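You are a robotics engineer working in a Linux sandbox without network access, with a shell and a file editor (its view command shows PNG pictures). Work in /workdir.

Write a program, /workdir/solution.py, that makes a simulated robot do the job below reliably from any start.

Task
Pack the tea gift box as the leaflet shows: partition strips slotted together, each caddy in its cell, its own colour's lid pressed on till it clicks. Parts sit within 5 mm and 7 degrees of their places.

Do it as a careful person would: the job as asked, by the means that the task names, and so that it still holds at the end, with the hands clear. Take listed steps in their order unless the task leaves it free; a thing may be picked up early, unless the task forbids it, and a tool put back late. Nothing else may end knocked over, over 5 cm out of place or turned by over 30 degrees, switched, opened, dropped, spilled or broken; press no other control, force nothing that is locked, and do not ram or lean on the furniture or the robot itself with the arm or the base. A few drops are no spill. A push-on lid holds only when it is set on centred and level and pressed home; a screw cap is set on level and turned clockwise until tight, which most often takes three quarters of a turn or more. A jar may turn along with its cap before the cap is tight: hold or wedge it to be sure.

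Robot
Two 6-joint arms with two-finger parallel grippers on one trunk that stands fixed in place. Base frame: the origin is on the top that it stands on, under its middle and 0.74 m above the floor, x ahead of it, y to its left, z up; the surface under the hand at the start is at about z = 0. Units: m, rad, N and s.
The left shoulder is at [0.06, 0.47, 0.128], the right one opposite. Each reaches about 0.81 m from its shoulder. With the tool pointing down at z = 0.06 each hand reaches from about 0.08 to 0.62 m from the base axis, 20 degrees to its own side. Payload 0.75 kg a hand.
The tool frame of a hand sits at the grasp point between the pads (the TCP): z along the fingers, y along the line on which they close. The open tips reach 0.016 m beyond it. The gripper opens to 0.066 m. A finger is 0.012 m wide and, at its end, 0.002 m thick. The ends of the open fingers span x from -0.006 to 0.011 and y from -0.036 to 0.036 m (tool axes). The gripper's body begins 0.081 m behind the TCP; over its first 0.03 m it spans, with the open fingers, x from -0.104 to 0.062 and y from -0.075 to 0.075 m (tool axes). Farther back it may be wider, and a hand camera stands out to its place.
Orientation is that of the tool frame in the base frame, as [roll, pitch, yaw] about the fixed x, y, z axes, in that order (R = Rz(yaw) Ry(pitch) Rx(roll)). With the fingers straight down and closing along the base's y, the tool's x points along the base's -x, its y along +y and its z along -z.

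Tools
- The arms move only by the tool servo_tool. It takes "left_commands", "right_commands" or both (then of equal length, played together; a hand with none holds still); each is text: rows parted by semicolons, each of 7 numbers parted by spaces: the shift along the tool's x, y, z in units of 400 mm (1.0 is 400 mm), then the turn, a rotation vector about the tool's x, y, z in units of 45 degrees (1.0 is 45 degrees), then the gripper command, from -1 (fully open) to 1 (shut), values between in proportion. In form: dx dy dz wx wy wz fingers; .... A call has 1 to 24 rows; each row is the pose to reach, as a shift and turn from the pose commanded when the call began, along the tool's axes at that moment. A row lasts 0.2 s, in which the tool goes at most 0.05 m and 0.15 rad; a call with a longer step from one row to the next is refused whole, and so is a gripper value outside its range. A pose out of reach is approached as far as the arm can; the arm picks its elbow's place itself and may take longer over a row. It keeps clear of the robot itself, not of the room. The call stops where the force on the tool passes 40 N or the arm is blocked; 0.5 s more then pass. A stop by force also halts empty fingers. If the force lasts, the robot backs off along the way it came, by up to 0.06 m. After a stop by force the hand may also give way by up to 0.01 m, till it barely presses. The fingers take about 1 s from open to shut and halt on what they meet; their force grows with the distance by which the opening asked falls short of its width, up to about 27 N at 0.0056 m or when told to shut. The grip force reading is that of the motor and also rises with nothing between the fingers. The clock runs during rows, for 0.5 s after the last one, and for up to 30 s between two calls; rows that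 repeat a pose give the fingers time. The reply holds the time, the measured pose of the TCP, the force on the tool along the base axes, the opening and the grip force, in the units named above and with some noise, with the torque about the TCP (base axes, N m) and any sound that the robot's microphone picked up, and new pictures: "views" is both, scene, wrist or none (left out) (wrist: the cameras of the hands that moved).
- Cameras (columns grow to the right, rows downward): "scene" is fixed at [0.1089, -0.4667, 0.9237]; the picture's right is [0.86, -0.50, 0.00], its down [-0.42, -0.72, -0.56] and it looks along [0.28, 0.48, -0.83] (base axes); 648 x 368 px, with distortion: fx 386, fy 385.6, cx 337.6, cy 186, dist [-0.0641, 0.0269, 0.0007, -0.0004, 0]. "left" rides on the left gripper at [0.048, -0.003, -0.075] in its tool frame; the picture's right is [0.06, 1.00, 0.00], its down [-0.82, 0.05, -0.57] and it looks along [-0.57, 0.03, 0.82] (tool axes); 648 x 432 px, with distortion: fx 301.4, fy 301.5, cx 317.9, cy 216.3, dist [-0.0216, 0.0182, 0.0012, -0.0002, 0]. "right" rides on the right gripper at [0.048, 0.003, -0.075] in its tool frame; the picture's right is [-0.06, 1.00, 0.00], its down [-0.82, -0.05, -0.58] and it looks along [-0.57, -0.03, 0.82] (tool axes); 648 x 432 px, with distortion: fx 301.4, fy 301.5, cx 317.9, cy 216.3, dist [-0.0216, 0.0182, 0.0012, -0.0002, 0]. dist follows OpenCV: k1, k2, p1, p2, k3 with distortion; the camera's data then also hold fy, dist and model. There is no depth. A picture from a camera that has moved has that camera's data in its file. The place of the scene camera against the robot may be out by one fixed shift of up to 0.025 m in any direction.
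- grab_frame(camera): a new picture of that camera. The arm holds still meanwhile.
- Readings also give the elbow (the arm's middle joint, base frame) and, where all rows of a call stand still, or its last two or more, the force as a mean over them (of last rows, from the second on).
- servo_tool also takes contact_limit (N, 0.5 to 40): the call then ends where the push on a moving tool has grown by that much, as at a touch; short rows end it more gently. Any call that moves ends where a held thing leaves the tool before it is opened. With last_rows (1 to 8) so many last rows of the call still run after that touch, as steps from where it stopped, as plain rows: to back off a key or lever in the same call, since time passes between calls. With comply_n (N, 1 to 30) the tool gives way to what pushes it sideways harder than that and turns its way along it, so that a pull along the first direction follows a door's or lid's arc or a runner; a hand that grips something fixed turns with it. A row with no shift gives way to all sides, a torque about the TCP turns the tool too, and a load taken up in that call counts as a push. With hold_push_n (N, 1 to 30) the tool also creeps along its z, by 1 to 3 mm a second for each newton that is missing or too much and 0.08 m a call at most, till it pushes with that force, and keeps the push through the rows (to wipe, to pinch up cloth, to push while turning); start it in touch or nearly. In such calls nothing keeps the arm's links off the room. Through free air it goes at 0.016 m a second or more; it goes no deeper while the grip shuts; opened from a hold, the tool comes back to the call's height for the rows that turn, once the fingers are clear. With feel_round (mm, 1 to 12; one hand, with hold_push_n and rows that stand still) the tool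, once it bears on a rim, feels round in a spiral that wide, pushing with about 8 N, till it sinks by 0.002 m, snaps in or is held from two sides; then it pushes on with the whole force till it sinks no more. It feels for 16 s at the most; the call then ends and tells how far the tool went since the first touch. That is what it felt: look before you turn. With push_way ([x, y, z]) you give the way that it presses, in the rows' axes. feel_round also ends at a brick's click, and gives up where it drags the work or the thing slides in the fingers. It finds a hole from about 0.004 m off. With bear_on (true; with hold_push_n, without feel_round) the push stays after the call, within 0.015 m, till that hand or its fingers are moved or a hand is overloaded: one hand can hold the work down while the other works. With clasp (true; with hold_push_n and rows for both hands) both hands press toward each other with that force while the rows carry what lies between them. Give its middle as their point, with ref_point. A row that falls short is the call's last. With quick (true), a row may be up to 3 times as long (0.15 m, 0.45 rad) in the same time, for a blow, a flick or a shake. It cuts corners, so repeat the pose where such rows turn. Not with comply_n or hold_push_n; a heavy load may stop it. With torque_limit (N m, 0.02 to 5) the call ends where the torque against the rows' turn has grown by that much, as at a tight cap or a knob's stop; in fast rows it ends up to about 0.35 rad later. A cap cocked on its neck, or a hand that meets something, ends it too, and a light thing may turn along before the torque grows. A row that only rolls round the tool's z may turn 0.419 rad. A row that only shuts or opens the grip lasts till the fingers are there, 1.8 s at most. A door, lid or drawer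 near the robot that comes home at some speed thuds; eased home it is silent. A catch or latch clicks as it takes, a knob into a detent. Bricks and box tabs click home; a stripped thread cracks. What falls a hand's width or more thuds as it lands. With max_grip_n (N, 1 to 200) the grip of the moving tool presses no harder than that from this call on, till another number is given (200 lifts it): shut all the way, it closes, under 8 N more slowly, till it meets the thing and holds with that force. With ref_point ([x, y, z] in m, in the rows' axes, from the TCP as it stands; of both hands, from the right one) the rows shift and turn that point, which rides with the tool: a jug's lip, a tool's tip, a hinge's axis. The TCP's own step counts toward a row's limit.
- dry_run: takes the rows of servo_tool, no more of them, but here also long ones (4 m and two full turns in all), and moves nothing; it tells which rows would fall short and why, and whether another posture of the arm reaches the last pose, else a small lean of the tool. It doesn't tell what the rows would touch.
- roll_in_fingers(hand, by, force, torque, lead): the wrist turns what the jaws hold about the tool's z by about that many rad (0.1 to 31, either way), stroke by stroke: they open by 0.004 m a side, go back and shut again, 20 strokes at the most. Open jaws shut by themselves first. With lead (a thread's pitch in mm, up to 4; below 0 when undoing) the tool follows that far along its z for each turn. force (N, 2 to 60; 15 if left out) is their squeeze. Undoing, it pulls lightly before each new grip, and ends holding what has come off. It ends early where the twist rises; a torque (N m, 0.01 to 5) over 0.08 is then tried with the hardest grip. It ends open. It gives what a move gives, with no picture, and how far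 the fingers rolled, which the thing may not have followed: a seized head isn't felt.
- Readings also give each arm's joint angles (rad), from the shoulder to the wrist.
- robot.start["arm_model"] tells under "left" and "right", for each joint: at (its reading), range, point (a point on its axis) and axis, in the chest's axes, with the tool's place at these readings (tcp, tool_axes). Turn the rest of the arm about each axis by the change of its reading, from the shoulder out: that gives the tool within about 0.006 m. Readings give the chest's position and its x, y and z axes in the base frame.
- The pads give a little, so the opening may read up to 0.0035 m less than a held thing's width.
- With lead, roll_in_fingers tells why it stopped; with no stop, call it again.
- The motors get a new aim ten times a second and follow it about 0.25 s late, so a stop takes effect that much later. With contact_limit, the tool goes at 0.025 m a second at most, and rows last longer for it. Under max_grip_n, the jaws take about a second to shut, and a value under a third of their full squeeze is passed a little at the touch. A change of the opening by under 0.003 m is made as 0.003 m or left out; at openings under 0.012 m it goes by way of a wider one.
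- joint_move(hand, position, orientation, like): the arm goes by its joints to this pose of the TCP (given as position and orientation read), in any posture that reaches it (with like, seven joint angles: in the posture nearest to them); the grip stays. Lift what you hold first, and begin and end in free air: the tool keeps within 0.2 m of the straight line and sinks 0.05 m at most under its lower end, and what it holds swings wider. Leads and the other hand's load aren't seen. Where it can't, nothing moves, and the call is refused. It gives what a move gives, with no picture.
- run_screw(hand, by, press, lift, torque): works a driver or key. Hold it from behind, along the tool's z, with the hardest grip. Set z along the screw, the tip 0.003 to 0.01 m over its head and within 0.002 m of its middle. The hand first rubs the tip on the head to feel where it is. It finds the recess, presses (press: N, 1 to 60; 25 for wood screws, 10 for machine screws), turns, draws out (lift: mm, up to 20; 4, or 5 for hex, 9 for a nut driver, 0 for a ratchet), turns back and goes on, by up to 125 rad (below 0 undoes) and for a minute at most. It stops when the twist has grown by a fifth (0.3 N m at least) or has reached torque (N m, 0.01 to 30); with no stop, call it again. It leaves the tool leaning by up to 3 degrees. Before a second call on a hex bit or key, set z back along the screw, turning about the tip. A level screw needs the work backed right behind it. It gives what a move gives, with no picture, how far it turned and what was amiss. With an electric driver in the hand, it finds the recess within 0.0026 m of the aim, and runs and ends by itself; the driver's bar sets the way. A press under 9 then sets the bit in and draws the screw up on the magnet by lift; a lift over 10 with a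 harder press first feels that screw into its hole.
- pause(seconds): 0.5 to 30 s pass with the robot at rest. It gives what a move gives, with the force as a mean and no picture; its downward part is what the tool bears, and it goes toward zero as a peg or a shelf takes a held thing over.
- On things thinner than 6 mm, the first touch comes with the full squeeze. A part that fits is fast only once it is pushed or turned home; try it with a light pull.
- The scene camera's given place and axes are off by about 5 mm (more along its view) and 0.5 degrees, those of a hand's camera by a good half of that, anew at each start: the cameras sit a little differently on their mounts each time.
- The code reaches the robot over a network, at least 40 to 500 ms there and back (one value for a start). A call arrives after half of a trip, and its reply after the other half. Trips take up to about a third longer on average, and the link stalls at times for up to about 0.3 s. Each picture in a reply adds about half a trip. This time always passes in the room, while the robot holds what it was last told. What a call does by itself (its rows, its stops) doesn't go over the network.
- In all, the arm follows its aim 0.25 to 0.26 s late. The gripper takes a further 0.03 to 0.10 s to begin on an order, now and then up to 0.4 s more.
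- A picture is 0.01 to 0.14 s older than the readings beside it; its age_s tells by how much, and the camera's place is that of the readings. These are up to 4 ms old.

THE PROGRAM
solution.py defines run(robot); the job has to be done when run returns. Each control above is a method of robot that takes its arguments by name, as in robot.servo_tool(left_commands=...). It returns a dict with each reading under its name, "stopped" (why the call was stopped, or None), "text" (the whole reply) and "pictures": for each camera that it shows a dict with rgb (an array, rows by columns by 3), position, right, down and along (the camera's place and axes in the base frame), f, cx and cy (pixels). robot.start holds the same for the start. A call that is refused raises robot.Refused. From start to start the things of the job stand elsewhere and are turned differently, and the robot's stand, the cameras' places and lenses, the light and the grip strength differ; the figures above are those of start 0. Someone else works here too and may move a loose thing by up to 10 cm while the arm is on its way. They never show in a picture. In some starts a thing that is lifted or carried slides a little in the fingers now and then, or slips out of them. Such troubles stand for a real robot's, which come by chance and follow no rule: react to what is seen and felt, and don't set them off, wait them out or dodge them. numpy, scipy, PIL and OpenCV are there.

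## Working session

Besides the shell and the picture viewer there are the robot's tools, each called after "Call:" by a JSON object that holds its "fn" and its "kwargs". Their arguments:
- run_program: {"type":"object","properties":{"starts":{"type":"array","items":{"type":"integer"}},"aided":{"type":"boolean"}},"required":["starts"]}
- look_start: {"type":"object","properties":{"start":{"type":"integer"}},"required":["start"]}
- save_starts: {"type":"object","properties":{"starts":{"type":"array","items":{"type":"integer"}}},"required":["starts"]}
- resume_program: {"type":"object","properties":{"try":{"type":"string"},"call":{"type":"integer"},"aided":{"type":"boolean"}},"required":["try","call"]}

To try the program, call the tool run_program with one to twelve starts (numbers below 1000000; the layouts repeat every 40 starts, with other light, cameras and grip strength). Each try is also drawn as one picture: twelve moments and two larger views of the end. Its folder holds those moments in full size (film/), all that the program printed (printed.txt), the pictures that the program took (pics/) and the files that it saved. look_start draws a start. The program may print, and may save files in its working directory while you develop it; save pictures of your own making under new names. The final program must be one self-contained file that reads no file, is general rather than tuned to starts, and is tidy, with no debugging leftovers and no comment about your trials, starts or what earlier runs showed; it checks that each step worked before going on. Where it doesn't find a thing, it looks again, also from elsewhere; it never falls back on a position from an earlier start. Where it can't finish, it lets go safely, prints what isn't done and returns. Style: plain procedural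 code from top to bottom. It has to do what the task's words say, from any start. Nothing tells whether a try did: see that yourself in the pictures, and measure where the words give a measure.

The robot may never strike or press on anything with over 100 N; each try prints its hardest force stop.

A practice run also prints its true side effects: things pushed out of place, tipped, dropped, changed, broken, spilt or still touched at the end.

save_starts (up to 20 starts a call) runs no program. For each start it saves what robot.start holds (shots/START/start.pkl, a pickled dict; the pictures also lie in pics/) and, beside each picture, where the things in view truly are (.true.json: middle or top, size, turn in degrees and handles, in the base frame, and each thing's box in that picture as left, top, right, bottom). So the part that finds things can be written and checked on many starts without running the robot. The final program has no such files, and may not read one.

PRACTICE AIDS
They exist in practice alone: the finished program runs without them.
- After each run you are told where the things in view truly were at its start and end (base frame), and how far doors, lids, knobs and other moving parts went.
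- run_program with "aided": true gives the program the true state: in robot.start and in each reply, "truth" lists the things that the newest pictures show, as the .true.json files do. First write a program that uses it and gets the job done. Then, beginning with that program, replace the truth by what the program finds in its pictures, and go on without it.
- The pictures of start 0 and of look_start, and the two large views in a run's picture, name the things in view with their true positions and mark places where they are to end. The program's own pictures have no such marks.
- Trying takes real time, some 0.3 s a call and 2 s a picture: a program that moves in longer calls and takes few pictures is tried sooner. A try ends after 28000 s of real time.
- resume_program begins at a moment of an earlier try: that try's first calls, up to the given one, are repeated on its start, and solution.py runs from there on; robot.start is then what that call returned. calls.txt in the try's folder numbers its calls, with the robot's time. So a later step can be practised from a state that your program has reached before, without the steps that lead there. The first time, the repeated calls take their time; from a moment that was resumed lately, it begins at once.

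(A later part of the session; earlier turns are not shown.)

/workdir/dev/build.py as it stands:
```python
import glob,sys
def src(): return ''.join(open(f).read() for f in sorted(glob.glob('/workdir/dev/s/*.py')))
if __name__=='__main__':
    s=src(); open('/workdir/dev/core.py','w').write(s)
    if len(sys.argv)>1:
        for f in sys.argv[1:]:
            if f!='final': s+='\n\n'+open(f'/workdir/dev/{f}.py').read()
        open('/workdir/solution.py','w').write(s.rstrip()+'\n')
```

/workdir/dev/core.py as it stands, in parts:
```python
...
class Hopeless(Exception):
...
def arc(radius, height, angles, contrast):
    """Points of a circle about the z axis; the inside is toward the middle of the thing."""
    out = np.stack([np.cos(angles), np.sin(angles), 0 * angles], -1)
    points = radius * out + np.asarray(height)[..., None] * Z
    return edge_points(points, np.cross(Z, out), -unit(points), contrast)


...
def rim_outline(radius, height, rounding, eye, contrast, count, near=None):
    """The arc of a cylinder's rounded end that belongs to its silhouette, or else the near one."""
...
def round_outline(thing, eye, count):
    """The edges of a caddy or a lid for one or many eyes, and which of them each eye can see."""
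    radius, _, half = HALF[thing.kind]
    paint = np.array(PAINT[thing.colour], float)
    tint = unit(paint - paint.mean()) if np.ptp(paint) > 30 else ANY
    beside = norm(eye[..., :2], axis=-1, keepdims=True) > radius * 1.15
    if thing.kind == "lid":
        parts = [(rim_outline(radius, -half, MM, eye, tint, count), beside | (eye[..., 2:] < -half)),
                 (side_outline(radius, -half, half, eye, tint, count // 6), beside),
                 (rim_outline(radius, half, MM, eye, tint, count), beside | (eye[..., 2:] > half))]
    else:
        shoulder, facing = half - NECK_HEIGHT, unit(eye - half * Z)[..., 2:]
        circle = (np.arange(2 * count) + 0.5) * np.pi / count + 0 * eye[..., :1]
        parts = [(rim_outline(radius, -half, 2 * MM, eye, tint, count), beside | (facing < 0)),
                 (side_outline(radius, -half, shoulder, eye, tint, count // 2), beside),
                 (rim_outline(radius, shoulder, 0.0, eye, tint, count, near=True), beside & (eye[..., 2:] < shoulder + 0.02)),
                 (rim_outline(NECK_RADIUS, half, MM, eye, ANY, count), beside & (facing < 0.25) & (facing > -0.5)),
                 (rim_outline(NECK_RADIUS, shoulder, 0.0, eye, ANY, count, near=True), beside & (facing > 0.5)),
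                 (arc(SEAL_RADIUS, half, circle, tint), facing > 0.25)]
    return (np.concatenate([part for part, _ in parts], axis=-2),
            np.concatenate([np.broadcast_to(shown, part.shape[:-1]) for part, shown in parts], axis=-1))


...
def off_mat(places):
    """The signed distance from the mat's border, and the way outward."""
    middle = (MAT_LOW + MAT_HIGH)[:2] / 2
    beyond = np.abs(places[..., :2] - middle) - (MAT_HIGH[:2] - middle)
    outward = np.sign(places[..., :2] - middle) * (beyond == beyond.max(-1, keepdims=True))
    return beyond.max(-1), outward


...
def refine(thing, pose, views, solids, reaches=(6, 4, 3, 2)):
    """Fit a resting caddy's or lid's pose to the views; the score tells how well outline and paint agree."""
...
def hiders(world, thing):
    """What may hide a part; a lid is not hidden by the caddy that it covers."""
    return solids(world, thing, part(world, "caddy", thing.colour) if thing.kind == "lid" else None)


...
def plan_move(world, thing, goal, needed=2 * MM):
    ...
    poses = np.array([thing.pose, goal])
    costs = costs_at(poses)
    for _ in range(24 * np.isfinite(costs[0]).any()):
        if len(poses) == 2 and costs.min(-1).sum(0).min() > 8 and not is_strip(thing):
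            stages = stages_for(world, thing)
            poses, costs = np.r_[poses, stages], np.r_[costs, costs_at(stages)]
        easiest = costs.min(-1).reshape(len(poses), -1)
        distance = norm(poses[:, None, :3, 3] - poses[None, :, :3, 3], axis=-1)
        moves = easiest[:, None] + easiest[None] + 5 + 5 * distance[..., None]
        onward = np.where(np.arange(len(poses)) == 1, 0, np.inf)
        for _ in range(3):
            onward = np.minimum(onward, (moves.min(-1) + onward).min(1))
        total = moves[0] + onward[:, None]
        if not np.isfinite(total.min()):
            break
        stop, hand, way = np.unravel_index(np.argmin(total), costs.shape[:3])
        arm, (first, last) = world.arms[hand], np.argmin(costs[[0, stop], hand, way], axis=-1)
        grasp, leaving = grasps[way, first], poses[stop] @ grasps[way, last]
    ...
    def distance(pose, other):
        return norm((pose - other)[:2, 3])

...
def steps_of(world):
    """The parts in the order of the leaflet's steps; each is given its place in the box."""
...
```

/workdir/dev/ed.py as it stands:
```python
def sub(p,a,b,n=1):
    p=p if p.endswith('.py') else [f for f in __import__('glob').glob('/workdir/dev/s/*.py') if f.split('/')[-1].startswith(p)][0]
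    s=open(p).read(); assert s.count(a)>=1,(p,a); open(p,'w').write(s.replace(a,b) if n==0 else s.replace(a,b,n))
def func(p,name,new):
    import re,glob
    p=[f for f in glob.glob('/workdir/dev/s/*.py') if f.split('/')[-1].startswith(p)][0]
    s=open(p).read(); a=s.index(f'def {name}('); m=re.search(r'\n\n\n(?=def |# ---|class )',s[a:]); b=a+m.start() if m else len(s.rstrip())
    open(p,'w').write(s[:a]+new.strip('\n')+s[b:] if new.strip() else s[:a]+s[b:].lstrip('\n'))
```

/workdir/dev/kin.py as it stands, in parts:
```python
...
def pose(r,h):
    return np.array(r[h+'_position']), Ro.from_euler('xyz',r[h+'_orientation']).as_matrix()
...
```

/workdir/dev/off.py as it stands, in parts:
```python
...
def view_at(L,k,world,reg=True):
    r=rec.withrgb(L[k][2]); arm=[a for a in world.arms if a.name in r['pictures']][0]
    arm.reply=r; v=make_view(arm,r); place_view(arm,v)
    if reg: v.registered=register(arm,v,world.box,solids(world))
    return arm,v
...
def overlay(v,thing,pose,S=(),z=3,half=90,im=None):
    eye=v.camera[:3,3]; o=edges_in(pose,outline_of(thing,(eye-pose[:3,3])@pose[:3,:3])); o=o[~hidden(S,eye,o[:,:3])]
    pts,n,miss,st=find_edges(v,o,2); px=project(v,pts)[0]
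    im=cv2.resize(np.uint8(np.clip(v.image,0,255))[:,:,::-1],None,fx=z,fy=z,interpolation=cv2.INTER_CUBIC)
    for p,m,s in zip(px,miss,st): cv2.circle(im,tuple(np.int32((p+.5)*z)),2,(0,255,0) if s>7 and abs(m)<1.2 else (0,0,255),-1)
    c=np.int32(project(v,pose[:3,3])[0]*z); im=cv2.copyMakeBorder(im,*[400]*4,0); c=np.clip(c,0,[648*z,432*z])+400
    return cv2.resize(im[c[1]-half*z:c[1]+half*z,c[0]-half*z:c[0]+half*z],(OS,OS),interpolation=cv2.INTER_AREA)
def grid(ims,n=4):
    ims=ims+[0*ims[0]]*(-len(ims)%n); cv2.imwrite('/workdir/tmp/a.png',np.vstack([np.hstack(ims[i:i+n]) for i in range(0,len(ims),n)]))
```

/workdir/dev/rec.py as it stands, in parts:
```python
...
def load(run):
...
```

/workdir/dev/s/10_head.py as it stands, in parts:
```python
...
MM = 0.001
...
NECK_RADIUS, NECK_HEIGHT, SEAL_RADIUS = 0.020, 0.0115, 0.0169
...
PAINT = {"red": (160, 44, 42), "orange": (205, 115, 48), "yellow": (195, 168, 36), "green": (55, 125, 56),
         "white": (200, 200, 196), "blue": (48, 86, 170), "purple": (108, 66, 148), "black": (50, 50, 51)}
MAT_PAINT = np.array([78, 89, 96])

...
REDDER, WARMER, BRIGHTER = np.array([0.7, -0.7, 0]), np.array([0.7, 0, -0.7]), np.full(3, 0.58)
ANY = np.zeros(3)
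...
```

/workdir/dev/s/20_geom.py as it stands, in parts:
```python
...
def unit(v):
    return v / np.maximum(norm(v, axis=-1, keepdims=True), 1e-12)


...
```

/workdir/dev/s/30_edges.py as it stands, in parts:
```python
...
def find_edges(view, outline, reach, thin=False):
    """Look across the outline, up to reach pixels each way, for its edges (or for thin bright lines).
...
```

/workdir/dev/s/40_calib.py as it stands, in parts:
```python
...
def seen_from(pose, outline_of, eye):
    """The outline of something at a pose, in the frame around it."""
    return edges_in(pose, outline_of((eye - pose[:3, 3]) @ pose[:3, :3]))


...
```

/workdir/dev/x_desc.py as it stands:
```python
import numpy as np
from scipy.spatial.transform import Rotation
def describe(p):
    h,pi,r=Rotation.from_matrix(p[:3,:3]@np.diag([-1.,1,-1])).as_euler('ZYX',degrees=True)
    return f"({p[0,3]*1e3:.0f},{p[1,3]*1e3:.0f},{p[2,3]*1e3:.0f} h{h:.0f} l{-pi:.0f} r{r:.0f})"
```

View /workdir/tmp/a.png

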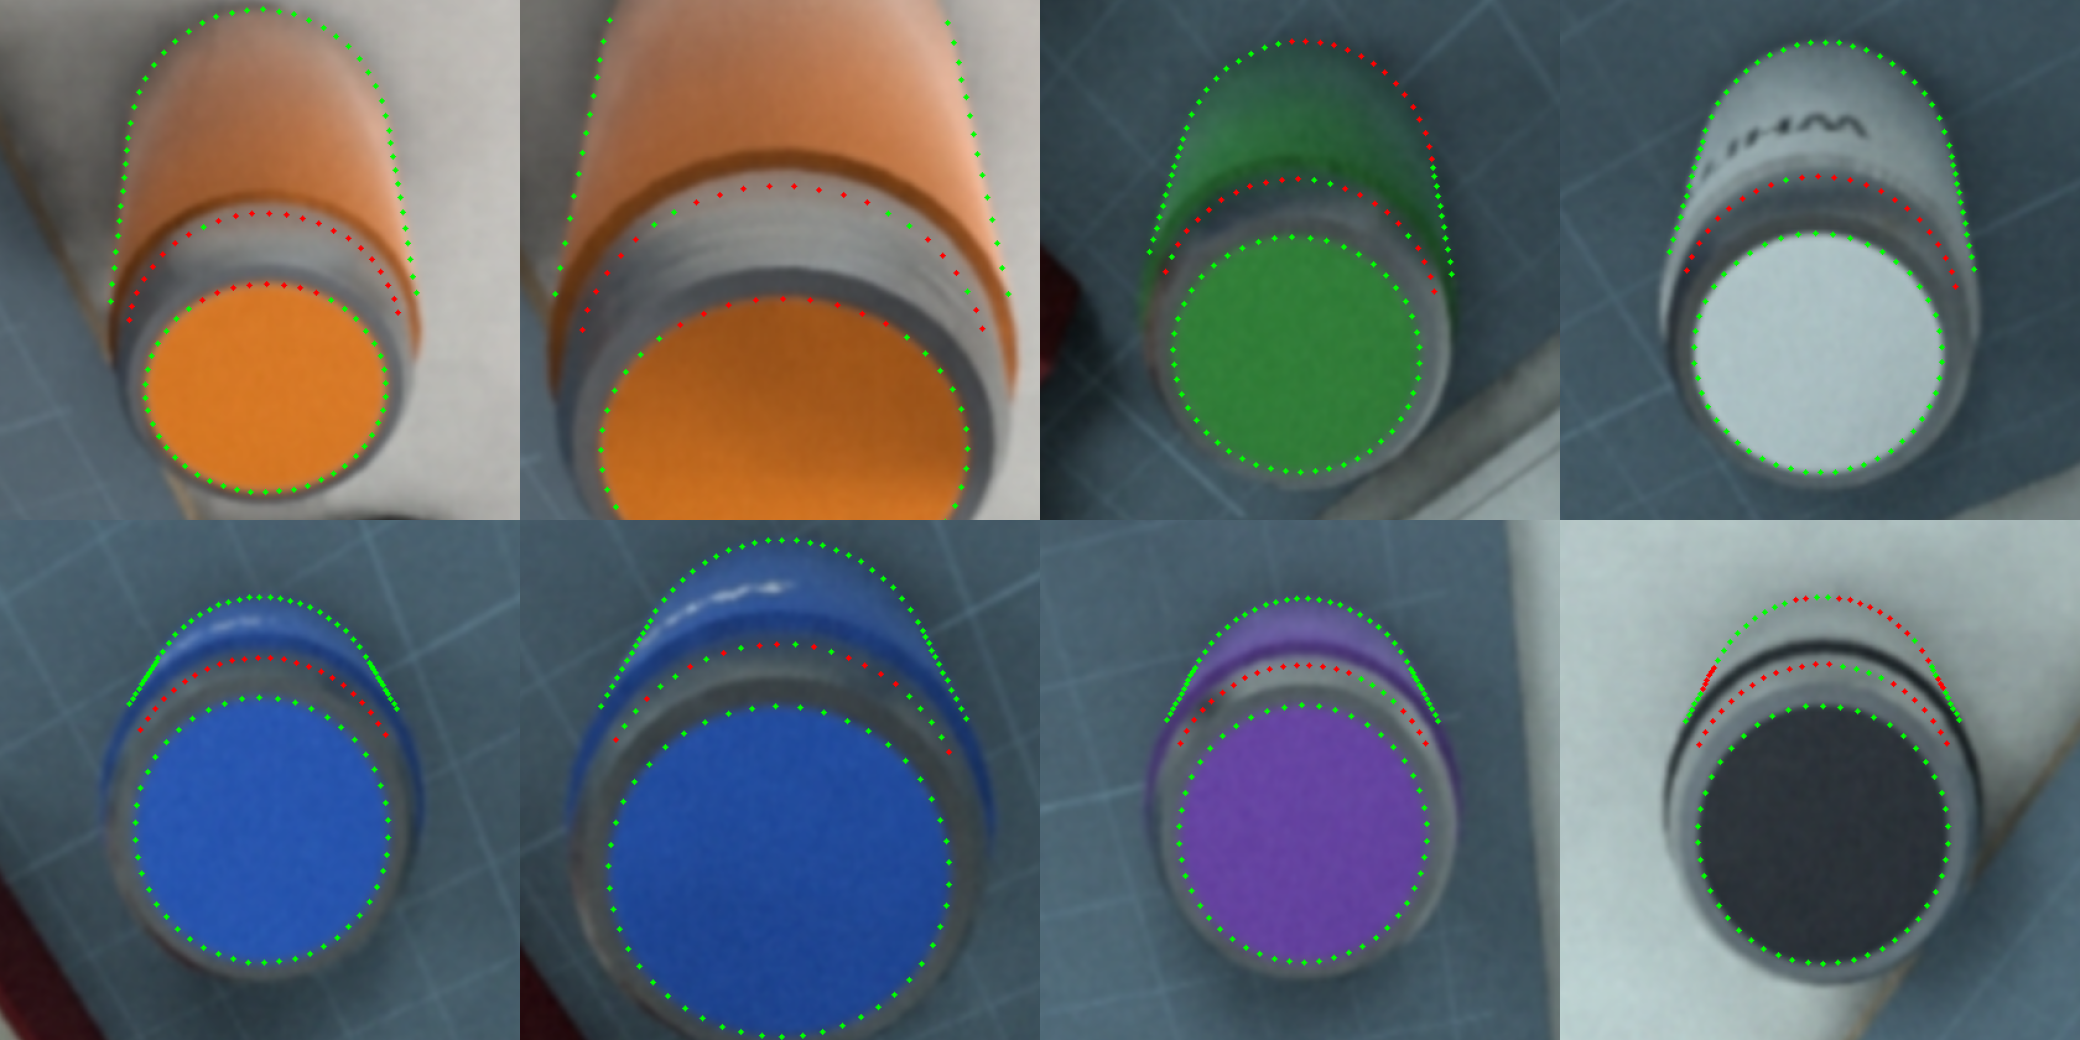

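```bash
cd /workdir/dev; cat > t_arc2.py <<'E'
from off import *
import re
d='/workdir/runs/026_start21'; L=rec.load(d); ims=[]; V=[]
for step,k in ((5,149),(5,150),(6,177),(6,178),(7,206),(7,207),(12,374),(12,375),(13,400),(13,401),(14,446),(14,447)):
    w,_=pickle.load(open(d+f'/w{step:02d}.pkl','rb')); t=steps_of(w)[step]
    arm,v=view_at(L,k,w)
    f=refine(t,t.pose,[v],hiders(w,t),(14,9,6,4,3,2)); V.append((v,t,f.pose))
for r in (0.0205,0.021,0.0215,0.022):
  for h in (0.0225,0.0235,0.0245):
    M=[]
    for v,t,p in V:
        paint=np.array(PAINT[t.colour],float); tint=unit(paint-paint.mean()) if np.ptp(paint)>30 else BRIGHTER
        o=seen_from(p,lambda eye:rim_outline(r,h,0.0,eye,-tint,24,near=True),v.camera[:3,3])
        *_,miss,st=find_edges(v,o,3); M.append(np.median(miss[st>7]) if (st>7).any() else np.nan)
    print(r,h,np.array(M))
E
python t_arc2.py
```

```text
0.0205 0.0225 [-0.88 -1.43 -0.61 -0.5  -0.81 -1.26 -0.76 -1.33 -0.95 -1.44 -1.14 -1.59]
0.0205 0.0235 [-1.68 -2.59 -1.48 -2.24 -1.19 -1.79 -1.13 -2.13 -1.08 -1.75 -1.36 -2.03]
0.0205 0.0245 [-2.41 -2.35 -2.47 -2.5  -1.51 -2.31 -1.63 -2.19 -1.23 -2.07 -1.56 -2.4 ]
0.021 0.0225 [ 0.15  0.2   0.39  1.24  0.27  0.35  0.34  0.26  0.14  0.04 -0.05 -0.13]
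0.021 0.0235 [-0.65 -1.01 -0.53 -0.55 -0.17 -0.28 -0.07 -0.54 -0.02 -0.33 -0.27 -0.53]
0.021 0.0245 [-1.37 -2.05 -1.53 -2.13 -0.59 -0.95 -0.55 -1.13 -0.12 -0.66 -0.46 -0.95]
0.0215 0.0225 [1.16 1.87 1.34 1.96 1.32 1.89 1.36 1.87 1.29 1.53 1.03 1.33]
0.0215 0.0235 [0.37 0.61 0.46 1.14 0.86 1.2  0.97 1.04 1.12 1.13 0.84 0.96]
0.0215 0.0245 [-0.36 -0.39 -0.55 -0.38  0.46  0.48  0.55  0.48  0.97  0.85  0.66  0.54]
0.022 0.0225 [ 2.18 -1.51  2.34 -0.82  2.39  2.93  1.89 -1.85  2.39  2.85  2.15  2.83]
0.022 0.0235 [1.36 2.23 1.37 2.63 1.94 2.63 1.92 2.55 2.3  2.63 1.95 2.49]
0.022 0.0245 [0.65 1.21 0.42 1.33 1.52 2.02 1.64 2.03 2.12 2.28 1.73 2.02]
```

```bash
cd /workdir/dev; python - <<'E'
from ed import *
sub('60','(rim_outline(NECK_RADIUS, shoulder, 0.0, eye, ANY, count, near=True), beside & (facing > 0.5)),','(rim_outline(NECK_RADIUS + MM, shoulder - 0.7 * MM, 0.0, eye, unit(NECK_PAINT - paint), count, near=True),\n                  beside & (facing > 0.5)),')
sub('10','MAT_PAINT = np.array([78, 89, 96])','MAT_PAINT, NECK_PAINT = np.array([78, 89, 96]), np.full(3, 115)')
E
python build.py; (python t_sg.py 0 > /workdir/tmp/sg0.txt 2>&1 &  python t_sg.py 1 > /workdir/tmp/sg1.txt 2>&1; wait); cat /workdir/tmp/sg0.txt /workdir/tmp/sg1.txt
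```

```text
start16 539 black 0 [6.54 9.97 0.93 0.25 0.15 0.75]
start16 540 black 0 [ 7.22 10.    0.64  0.43  0.06  0.87]
start16 541 black 0 [7.28 9.79 0.49 0.31 0.03 0.85]
start21 499 black 0 [2.79 4.63 0.79 0.78 0.26 0.82]
start21 500 black 0 [6.81 9.5  0.74 0.88 0.24 0.89]
start21 503 black 0 [ 8.24 14.27  0.83  0.64  0.24  0.9 ]
start21 504 black 0 [ 8.49 13.06  0.65  0.55  0.05  0.93]
start23 539 black 13 [4.44 6.29 0.79 1.98 5.04 0.78]
start23 540 black 13 [5.74 7.2  0.7  1.19 2.19 0.68]
red 12 [0.48 0.43 0.98 0.46 0.25 0.99]
orange 12 [0.52 0.23 0.94 0.39 0.25 0.93]
yellow 12 [0.72 0.33 0.92 0.67 0.22 0.91]
green 12 [0.67 0.16 0.84 0.64 0.2  0.84]
white 12 [0.57 0.26 1.   0.5  0.22 0.97]
blue 12 [0.33 0.22 0.96 0.32 0.22 0.96]
purple 11 [0.63 0.18 0.9  0.53 0.15 0.9 ]
black 15 [4.15 5.75 0.77 0.72 0.62 0.84]
start15 492 black 12 [4.98 7.44 0.95 1.21 0.01 0.9 ]
start15 495 black 12 [4.12 4.06 0.83 1.39 0.36 0.88]
start15 496 black 12 [4.69 4.17 0.74 1.34 0.38 0.86]
start22 416 white 14 [1.95 0.85 1.   4.45 2.77 0.81]
start22 417 white 14 [6.22 3.74 0.69 3.96 2.86 0.72]
start24 529 black 0 [6.69 8.99 0.92 0.39 0.1  0.82]
start24 530 black 0 [ 8.01 11.57  0.58  0.38  0.08  0.86]
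start26 450 black 14 [3.34 5.15 0.73 1.46 1.32 0.86]
start26 451 black 14 [6.16 7.77 0.71 0.47 0.33 0.93]
red 10 [0.53 0.2  0.98 0.42 0.2  0.98]
orange 10 [0.97 0.26 0.89 0.94 0.26 0.87]
yellow 10 [0.56 0.43 0.94 0.5  0.23 0.92]
green 10 [0.51 0.27 0.9  0.44 0.28 0.87]
white 10 [1.14 0.67 0.95 1.11 0.74 0.92]
blue 10 [0.36 0.2  0.89 0.3  0.17 0.91]
purple 10 [0.45 0.4  0.91 0.53 0.26 0.93]
black 12 [3.68 4.46 0.79 0.92 0.36 0.85]
```

```bash
cd /workdir/dev; cat > t_arc3.py <<'E'
from off import *
import re
ims=[]
for d,ks,col in (('/workdir/runs/026_start22',(416,417),'white'),('/workdir/runs/026_start23',(539,540),'black')):
    L=rec.load(d)
    log=open(d+'/log.txt').read().split('\n')
    step=[int(l.split()[2]) for l in log if ' STEP ' in l and 'caddy '+col in l][0]
    w,_=pickle.load(open(d+f'/w{step:02d}.pkl','rb')); t=steps_of(w)[step]
    for k in ks:
        arm,v=view_at(L,k,w)
        f=refine(t,t.pose,[v],hiders(w,t),(14,9,6,4,3,2)); print(k,t.colour,f.share,f.score,t.pose[:3,3],t.pose[:3,2],f.pose[:3,3],f.pose[:3,2])
        ims.append(overlay(v,t,f.pose,hiders(w,t),half=100))
grid(ims)
E
python t_arc3.py; (python t_loc.py '026_start1*' '026_start2[01]' > /workdir/tmp/l0.txt 2>&1 & python t_loc.py '026_start2[2-9]' > /workdir/tmp/l1.txt 2>&1; wait); cat /workdir/tmp/l0.txt /workdir/tmp/l1.txt
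```

```text
416 white 0.8083333333333333 0.7185185185185186 [0.15 0.29 0.04] [ 0.23 -0.    0.97] [0.15 0.29 0.04] [ 0.19 -0.01  0.98]
417 white 0.7083333333333334 0.5033880649834745 [0.15 0.29 0.04] [ 0.23 -0.    0.97] [0.15 0.29 0.04] [ 0.2  -0.01  0.98]
539 black 0.775 0.6888888888888889 [-0.2   0.34  0.04] [-0.29 -0.02  0.96] [-0.2   0.34  0.04] [-0.31 -0.01  0.95]
540 black 0.6416666666666667 0.5703703703703704 [-0.2   0.34  0.04] [-0.29 -0.02  0.96] [-0.2   0.34  0.04] [-0.29 -0.    0.96]
026_start14 14s | cyel s1.05 e1 t90/90 h-7 | cpur s0.98 e1 t90/90 h93 | cbla s0.82 e2 t90/90 h-178 | lwhi ?0.81 | lblu ?0.92 | lpur ?0.92 | lbla ?0.87
026_start15 14s | lblu ?0.89 | lpur ?0.86 | lbla ?0.96
026_start16 20s | cred s0.90 e1 t89/90 h-4 | lwhi ?0.90 | lblu ?0.87 | lpur ?0.83 | lbla ?0.77
026_start17 14s | lwhi ?0.62 | lblu ?0.90 | lpur ?0.88 | lbla ?0.84
026_start18 15s | lwhi s0.86 e3 t4/12 | lblu ?0.93 | lpur ?0.86 | lbla ?0.90
026_start20 14s | cwhi s1.01 e0 t90/90 h91 | lora s0.78 e5 t2/20 | lwhi ?0.87 | lblu ?0.89 | lpur ?0.90 | lbla ?0.85
026_start21 16s | lwhi ?0.86 | lblu ?0.83 | lpur ?0.86 | lbla ?0.92
026_start22 16s | cbla s0.93 e1 t90/90 h-176 | lpur ?0.87 | lbla ?0.80
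026_start23 17s | cyel s0.90 e1 t89/90 h93 | lwhi ?0.74 | lblu ?0.82 | lpur ?0.89 | lbla ?0.90
026_start24 15s | cyel s0.87 e1 t89/90 h87 | cpur s0.82 e1 t89/90 h92 | lblu ?0.86 | lpur ?0.90 | lbla ?0.86
026_start25 16s | cred s0.71 e1 t89/90 h95 | lblu ?0.86 | lpur ?0.90 | lbla ?0.87
026_start26 17s | lblu ?0.87 | lpur ?0.84 | lbla ?0.90
```

View /workdir/tmp/a.png

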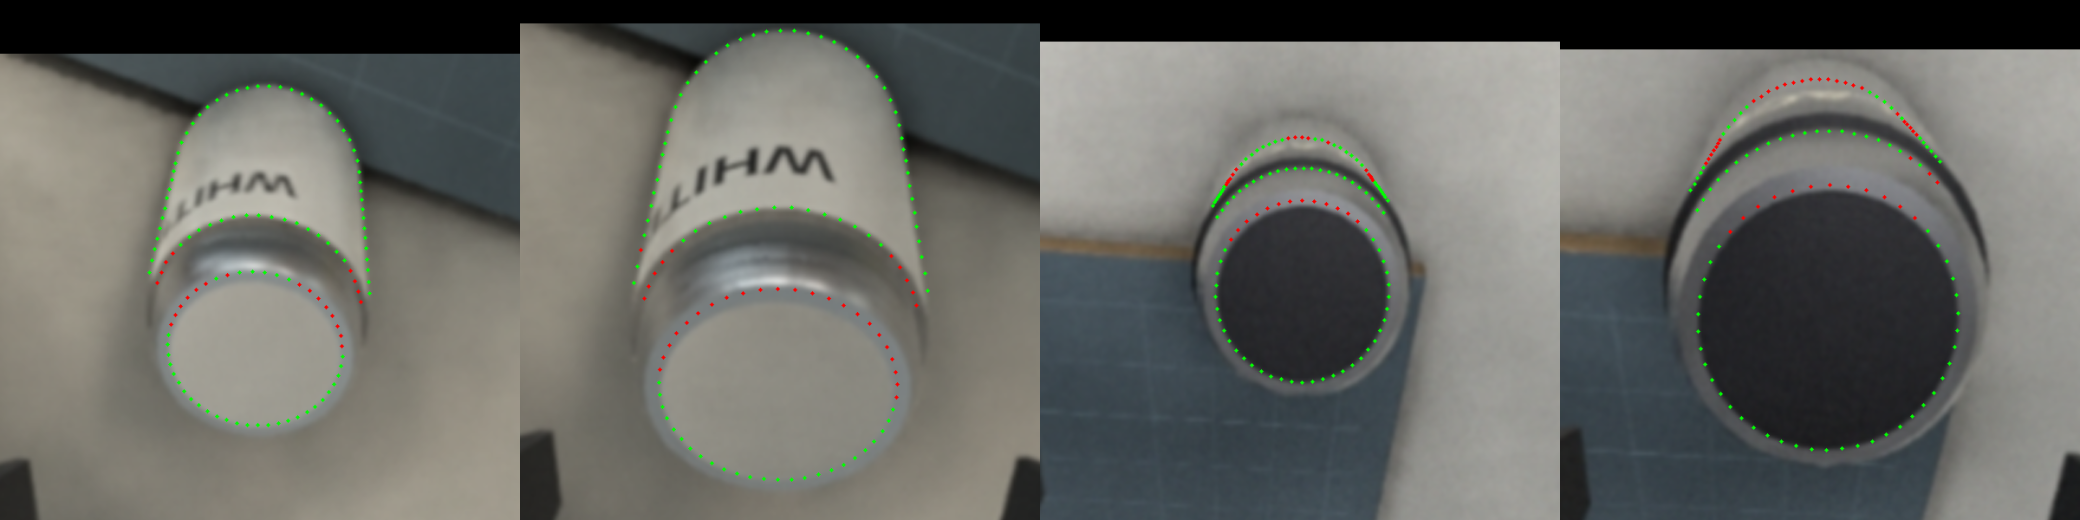

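```bash
cd /workdir/dev; python - <<'E'
from ed import *
sub('60','''        shoulder, facing = half - NECK_HEIGHT, unit(eye - half * Z)[..., 2:]
''','''        shoulder, facing = half - NECK_HEIGHT, unit(eye - half * Z)[..., 2:]
        on_neck = tint if tint.any() else unit(paint - NECK_PAINT)
''')
sub('60','''eye, unit(NECK_PAINT - paint), count, near=True),
                  beside & (facing > 0.5)),''','''eye, -on_neck, count, near=True), beside & (facing > 0.5)),''')
sub('60','arc(SEAL_RADIUS, half, circle, tint)','arc(SEAL_RADIUS, half, circle, on_neck)')
E
python build.py; (python t_sg.py 0 > /workdir/tmp/sg0.txt 2>&1 &  python t_sg.py 1 > /workdir/tmp/sg1.txt 2>&1; wait); cat /workdir/tmp/sg0.txt /workdir/tmp/sg1.txt | grep -v "black 0 \|black 1[24] "; grep -A8 "STEP.*lid orange" /workdir/runs/026_start20/log.txt; grep -A8 "STEP.*lid white" /workdir/runs/026_start18/log.txt
```

```text
start23 539 black 13 [4.44 6.29 0.79 1.99 5.05 0.78]
start23 540 black 13 [5.74 7.2  0.7  1.11 2.47 0.79]
red 12 [0.48 0.43 0.98 0.45 0.24 0.99]
orange 12 [0.52 0.23 0.94 0.37 0.24 0.96]
yellow 12 [0.72 0.33 0.92 0.67 0.24 0.93]
green 12 [0.67 0.16 0.84 0.64 0.18 0.88]
white 12 [0.57 0.26 1.   0.5  0.22 0.97]
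blue 12 [0.33 0.22 0.96 0.31 0.21 0.97]
purple 11 [0.63 0.18 0.9  0.53 0.15 0.91]
black 15 [4.15 5.75 0.77 0.72 0.65 0.83]
start22 416 white 14 [1.95 0.85 1.   4.44 2.72 0.79]
start22 417 white 14 [6.22 3.74 0.69 4.08 2.87 0.67]
red 10 [0.53 0.2  0.98 0.41 0.19 0.98]
orange 10 [0.97 0.26 0.89 0.94 0.26 0.9 ]
yellow 10 [0.56 0.43 0.94 0.52 0.25 0.95]
green 10 [0.51 0.27 0.9  0.44 0.26 0.92]
white 10 [1.14 0.67 0.95 1.12 0.74 0.91]
blue 10 [0.36 0.2  0.89 0.3  0.16 0.91]
purple 10 [0.45 0.4  0.91 0.5  0.26 0.93]
[270] STEP 9 lid orange t 512 cpu 39
[270] plan lid orange right (-186,-130,25 h-1 l26 r1) (28,25,94 h60 l28 r-0)
[271] box 45 0.933 [ 1.7 -1.3 -0.4]
[271] neck 0.615 1
[271] sight True [-0.   0.   0.1] 56 0.75 0.517 [-0.  -1.8 -0.1 -0.1  0.   0. ]
[272] sight True [ 0.4 -0.4 -0.5] 56 0.75 0.592 [ 2.5 -2.1  3.9 -0.5 -5.7 -0.3]
[273] sight True [ 0.5 -0.7 -0.2] 56 0.625 0.493 [ 0.2  0.2  1.  -0.5 -4.  -0.2]
[273] TROUBLE it has been moved
[275] plan lid orange right (-185,-132,30 h151 l13 r-4) (29,24,94 h45 l20 r-0)
[455] STEP 16 lid white t 718 cpu 36.1
[455] plan lid white right (-203,-231,26 h-180 l8 r-0) (-26,81,94 h45 l20 r-0)
[457] box 40 0.975 [ 1.1 -0.2 -0.5]
[457] neck 0.558 1
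[457] sight True [-0.3 -0.  -0.4] 66 1 0.815 [-0.  -0.7  0.1  0.1  0.1  0.1]
[458] sight True [-0.1 -0.2  0.3] 56 1 0.789 [ 0.9  0.6  1.7 -0.3 -0.3 -0.2]
[459] sight True [-0.  -0.1  0.2] 56 1 0.789 [ 0.1  0.4 -0.1 -0.1 -0.6 -0. ]
[461] hover 1 [-0.1 -0.6  0.   0.1  0.   0. ] [-0.  -0.4 -0.6  0.2  0.   0. ]
[464] down [-0.1 -0.2  0.3  0.1  0.  -0.2] 5.8 [ 0.7 -0.8 -0. ]
```

```bash
cd /workdir/dev; cat t_sim.py; cat t_slip.py; python - <<'E'
import glob,re,collections
C=collections.Counter()
for f in sorted(glob.glob('/workdir/runs/02[46]_start*/log.txt')):
    for l in open(f):
        m=re.match(r'\[\d+\] plan (caddy|lid) (\w+) (\w+) \((-?\d+),(-?\d+),.*\) \((-?\d+),(-?\d+),',l)
        if m:
            x,y=int(m[6]),int(m[7])
            C[(m[1],'box' if abs(x)<56 and abs(y)<114 else (round(x/50)*50,round(y/50)*50))]+=1
print(sorted(C.items(),key=lambda a:-a[1]))
E
```

```text
import core,json,sys,time,glob,traceback; from core import *
from x_desc import describe
core.describe=describe
EV=[]; CUR=['']
def note(*a):
    if a[0]=='TROUBLE': EV.append(f'{CUR[0]} {a[1]} {LAST[0]}')
    if a[0]=='plan': LAST[0]=' '.join(map(str,a[3:])); N[0]+=1
core.note=note; core.print=lambda *a:None; LAST=['']; N=[0]
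class Robot:
    class Refused(Exception): pass
    start={f'{h}_{k}':v for h,s in (('left',1),('right',-1)) for k,v in (('position',[.32,.148*s,.23]),('orientation',[np.pi,0,np.pi]),('gripper_width',.066))}
W=[None]
def play(arm,aims,leads,look=False):
    poses=true_pose(arm.errors,aims); w=W[0]
    ok=in_reach(arm,poses)
    if not ok.all():
        q=aims[~ok][0]; hard=(q<JOINT_LOW-.1).any() or (q>JOINT_HIGH+.05).any() or (norm(apply(forward(q),GUARDED)-ARM_FOOT,axis=-1)<GUARD).any()
        if hard: EV.append(f'{CUR[0]} unreach {arm.name} {describe(poses[~ok][0])} {q.round(2)} {sys._getframe(2).f_code.co_name}')
    if np.abs(np.diff(np.r_[arm.aim[None],aims],axis=0)).max()>.6: EV.append(f'{CUR[0]} jump {sys._getframe(2).f_code.co_name}')
    pts=hand_points(opening(arm)); t=T[0]
    c=clearance(poses,pts,solids(w,arm.held,t,part(w,'caddy',t.colour) if t is not None and t.kind=='lid' else None))
    if c.min()<0.001: EV.append(f'{CUR[0]} near {c.min()*1e3:.0f} {describe(poses[c.argmin()])} {sys._getframe(2).f_code.co_name}')
    arm.aim=aims[-1]; arm.command=forward(arm.aim); return True
T=[None]
core.play=play; core.reset_command=lambda arm:None; core.tool_pose=lambda arm:true_pose(arm.errors,arm.aim)
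def opening(arm): return max((1-arm.fingers)/2*FULL_OPENING,2*HALF[T[0].kind][0]-MM if arm.fingers==1 else 0)
core.opening=opening; core.push=lambda arm:0
core.search_for=lambda w,t:setattr(t,'pose',t.last_seen); core.look=lambda w,a:Record(registered=True); core.sight=lambda w,a,t:None; core.review=lambda *a:None
def descend(arm,goal,entry): move(arm,goal,step=.01); return 0
core.descend=descend
def take_snap(f):
    def g(world,arm,lid): 
        turn=core.tool_pose(arm)[:3,:3]; touch=frame(lid.pose[:3,3]+HALF['lid'][2]*Z-turn@[0.006,0,TIP],turn); spread_fingers(arm,.014)
        move(arm,raised(touch,.016),touch); spread_fingers(arm,.066); move(arm,raised(touch,.025),viewpoint(touch,VIEW_HEIGHT-.012)); lid.clicked=True; return True
    return g
core.press=take_snap(None)
class Any(dict):
    def __missing__(s,k): return 0.
def world_of(s,rng,shake):
    Th={}
    for f in glob.glob(f'/workdir/shots/{s}/pics/*.true.json'):
        for t in json.load(open(f))['things']: Th[(t['name'],tuple(t['centre']))]=t
    Th=list(Th.values()); ls=[t for t in Th if 'long' in t['name']][0]['centre']; o=np.array([ls[0]-.097,ls[1],0])
    w=make_world(Robot()); W[0]=w
    for a in w.arms:
        a.errors=rng.normal(size=22)*ERROR_SPREAD*.6; a.errors[13:16]=SHOULDER[a.name]-o; a.reply=Any(a.reply); a.aim=joints_for(a,stand_pose(a,REST_STAND))
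    left,right=(arm.errors[13:16]*[1,1,0] for arm in w.arms)
    face=frame(LEAFLET_FOOT*X,about(1,np.arctan(LEAFLET_SLOPE))); half=np.array([0.12,LEAFLET_SIZE[0]/2,LEAFLET_SIZE[1]/2])
    w.fixed+=[(face@frame([half[0],LEAF_Y,half[2]]),half,False),(frame(left),np.array([0.1,0.1,0.02]),True),(frame(right),np.array([0.1,0.1,0.02]),True),(frame((left+right)/2-SHOULDER["left"][0]*X),np.array([0.05,0.05,0.6]),True)]
    w.layout=list(rng.permutation(list(PAINT)))
    for kind,name,side in (('caddy','tea caddy',1),('lid',' lid',-1)):
        src=[t for t in Th if t['name'].endswith(name)]; rng.shuffle(src)
        for k,t in enumerate([t for t in w.things if t.kind==kind]):
            if k<len(src):
                p=np.array(src[k]['centre'])-o
                t.pose=with_axis(p,(src[k]['yaw']+90)*DEG+np.pi*FLIP[0],90*DEG) if src[k]['tilt']>45 else with_axis(p,np.arctan2(*off_mat(p)[1][::-1]),src[k]['tilt']*DEG)
        for t in [t for t in w.things if t.kind==kind]:
            if t.pose is None or rng.random()<shake:
                c=t.pose[:3,3] if t.pose is not None else None; t.pose=None
                for _ in range(3000):
                    p=c*[1,1,0]+np.r_[rng.uniform(-.07,.07,2),0] if c is not None else np.array([rng.uniform(-.2,.1),side*rng.uniform(.15,.38),0])
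                    ly=kind=='caddy' and c is not None and rng.random()<.7
                    pose=with_axis(p+(ground(p)+.023)*Z,rng.uniform(0,7),90*DEG) if ly else frame(p+(ground(p)+HALF[kind][2])*Z)
                    P=apply(pose,part_points(t))
                    if distance_to(solids(w),P).min()>.012 and np.ptp(off_mat(P)[0]>0*1.) ==0 if False else (distance_to(solids(w),P).min()>.012 and len(set(off_mat(P)[0]>0))==1 and not in_box(p)): t.pose=pose; break
    return w
LEAF_Y=0.0; FLIP=[0]
if __name__=='__main__':
    shake=float(sys.argv[1])
    FLIP[0]=int(sys.argv[2])
    for s in map(int,sys.argv[3:]):
        rng=np.random.default_rng(s); w=world_of(s%40,rng,shake); EV.clear(); N[0]=0; t0=time.time()
        for k,t in enumerate(steps_of(w)):
            CUR[0]=f'{k}{t.kind[0]}'; T[0]=t; p0=t.pose
            if p0 is None: t.pose=seat_of(w,t); continue
            if shake<0 and p0[2,2]>.5 and (t.kind!='caddy' or k<12 or 1): t.pose=seat_of(w,t); t.done=True; continue
            bring(w,t)
            if not t.done: EV.append(f'{CUR[0]} HOPELESS at {(p0[:3,3]*1e3).round()} ax {p0[:3,2].round(2)}'); t.pose=seat_of(w,t); [setattr(a,'held',None) for a in w.arms]
        ev=list(dict.fromkeys(EV))
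        if ev: print(s,'moves',N[0],f'{time.time()-t0:.0f}s',*['\n   '+e for e in ev[:5]],flush=True)
import glob,re,numpy as np
for d in sorted(glob.glob('/workdir/runs/02[0-9]_start*')):
    try: T=open(d+'/log.txt').read().split('\n')
    except: continue
    for i,l in enumerate(T):
        if 'slipped' in l:
            p=[x for x in T[:i] if ' plan ' in x][-1]; n=[x for x in T[i:] if ' plan ' in x][:1]; s=[x for x in T[:i] if 'STOP' in x][-1:]
            f=[x for x in T[i:i+60] if ' search ' in x and 'array' in x][:1]
            print(d[-11:],p.split('plan')[1].split(')')[0],re.findall(r'row \d+',s[0]) if s else '', '->',re.findall(r'array\((.*?)\)',f[0])[:2] if f else n[0].split('plan')[1].split(')')[0] if n else None)
[(('caddy', 'box'), 212), (('lid', 'box'), 203), (('caddy', (-100, 100)), 71), (('caddy', (-150, 100)), 15), (('caddy', (50, 200)), 4), (('caddy', (-100, 300)), 4), (('caddy', (-150, 150)), 3), (('caddy', (50, 250)), 2), (('caddy', (-100, 250)), 2), (('caddy', (0, 250)), 2), (('caddy', (50, 350)), 2), (('caddy', (-100, -100)), 1), (('caddy', (50, 300)), 1), (('caddy', (0, 350)), 1), (('caddy', (-250, 150)), 1), (('caddy', (-250, 50)), 1), (('lid', (-150, -100)), 1), (('caddy', (-300, 250)), 1), (('caddy', (-100, 150)), 1), (('caddy', (-50, 300)), 1), (('caddy', (-250, 100)), 1)]
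```

```bash
cd /workdir/dev; python - <<'E'
from ed import *
sub('70','''        moves = easiest[:, None] + easiest[None] + 5 + 5 * distance[..., None]
''','''        exposed = np.clip(1 + off_mat(poses[:, :3, 3])[0] / 0.08, 0, 1.5)     # a caddy may roll off the mat there
        moves = easiest[:, None] + easiest[None] + 5 + (5 * distance + 3 * exposed)[..., None]
''')
E
python build.py x_dev; cat cfg.json; (timeout 500 python t_sim.py 0 0 27 28 29 30 31 32 > /workdir/tmp/s0.txt 2>&1 & timeout 500 python t_sim.py 0 0 33 35 36 37 38 39 17 > /workdir/tmp/s1.txt 2>&1; wait); cat /workdir/tmp/s0.txt /workdir/tmp/s1.txt; df -h /workdir | tail -1
```

```text
{}
/dev/vda        252G  5.0G   77G   7% /
```

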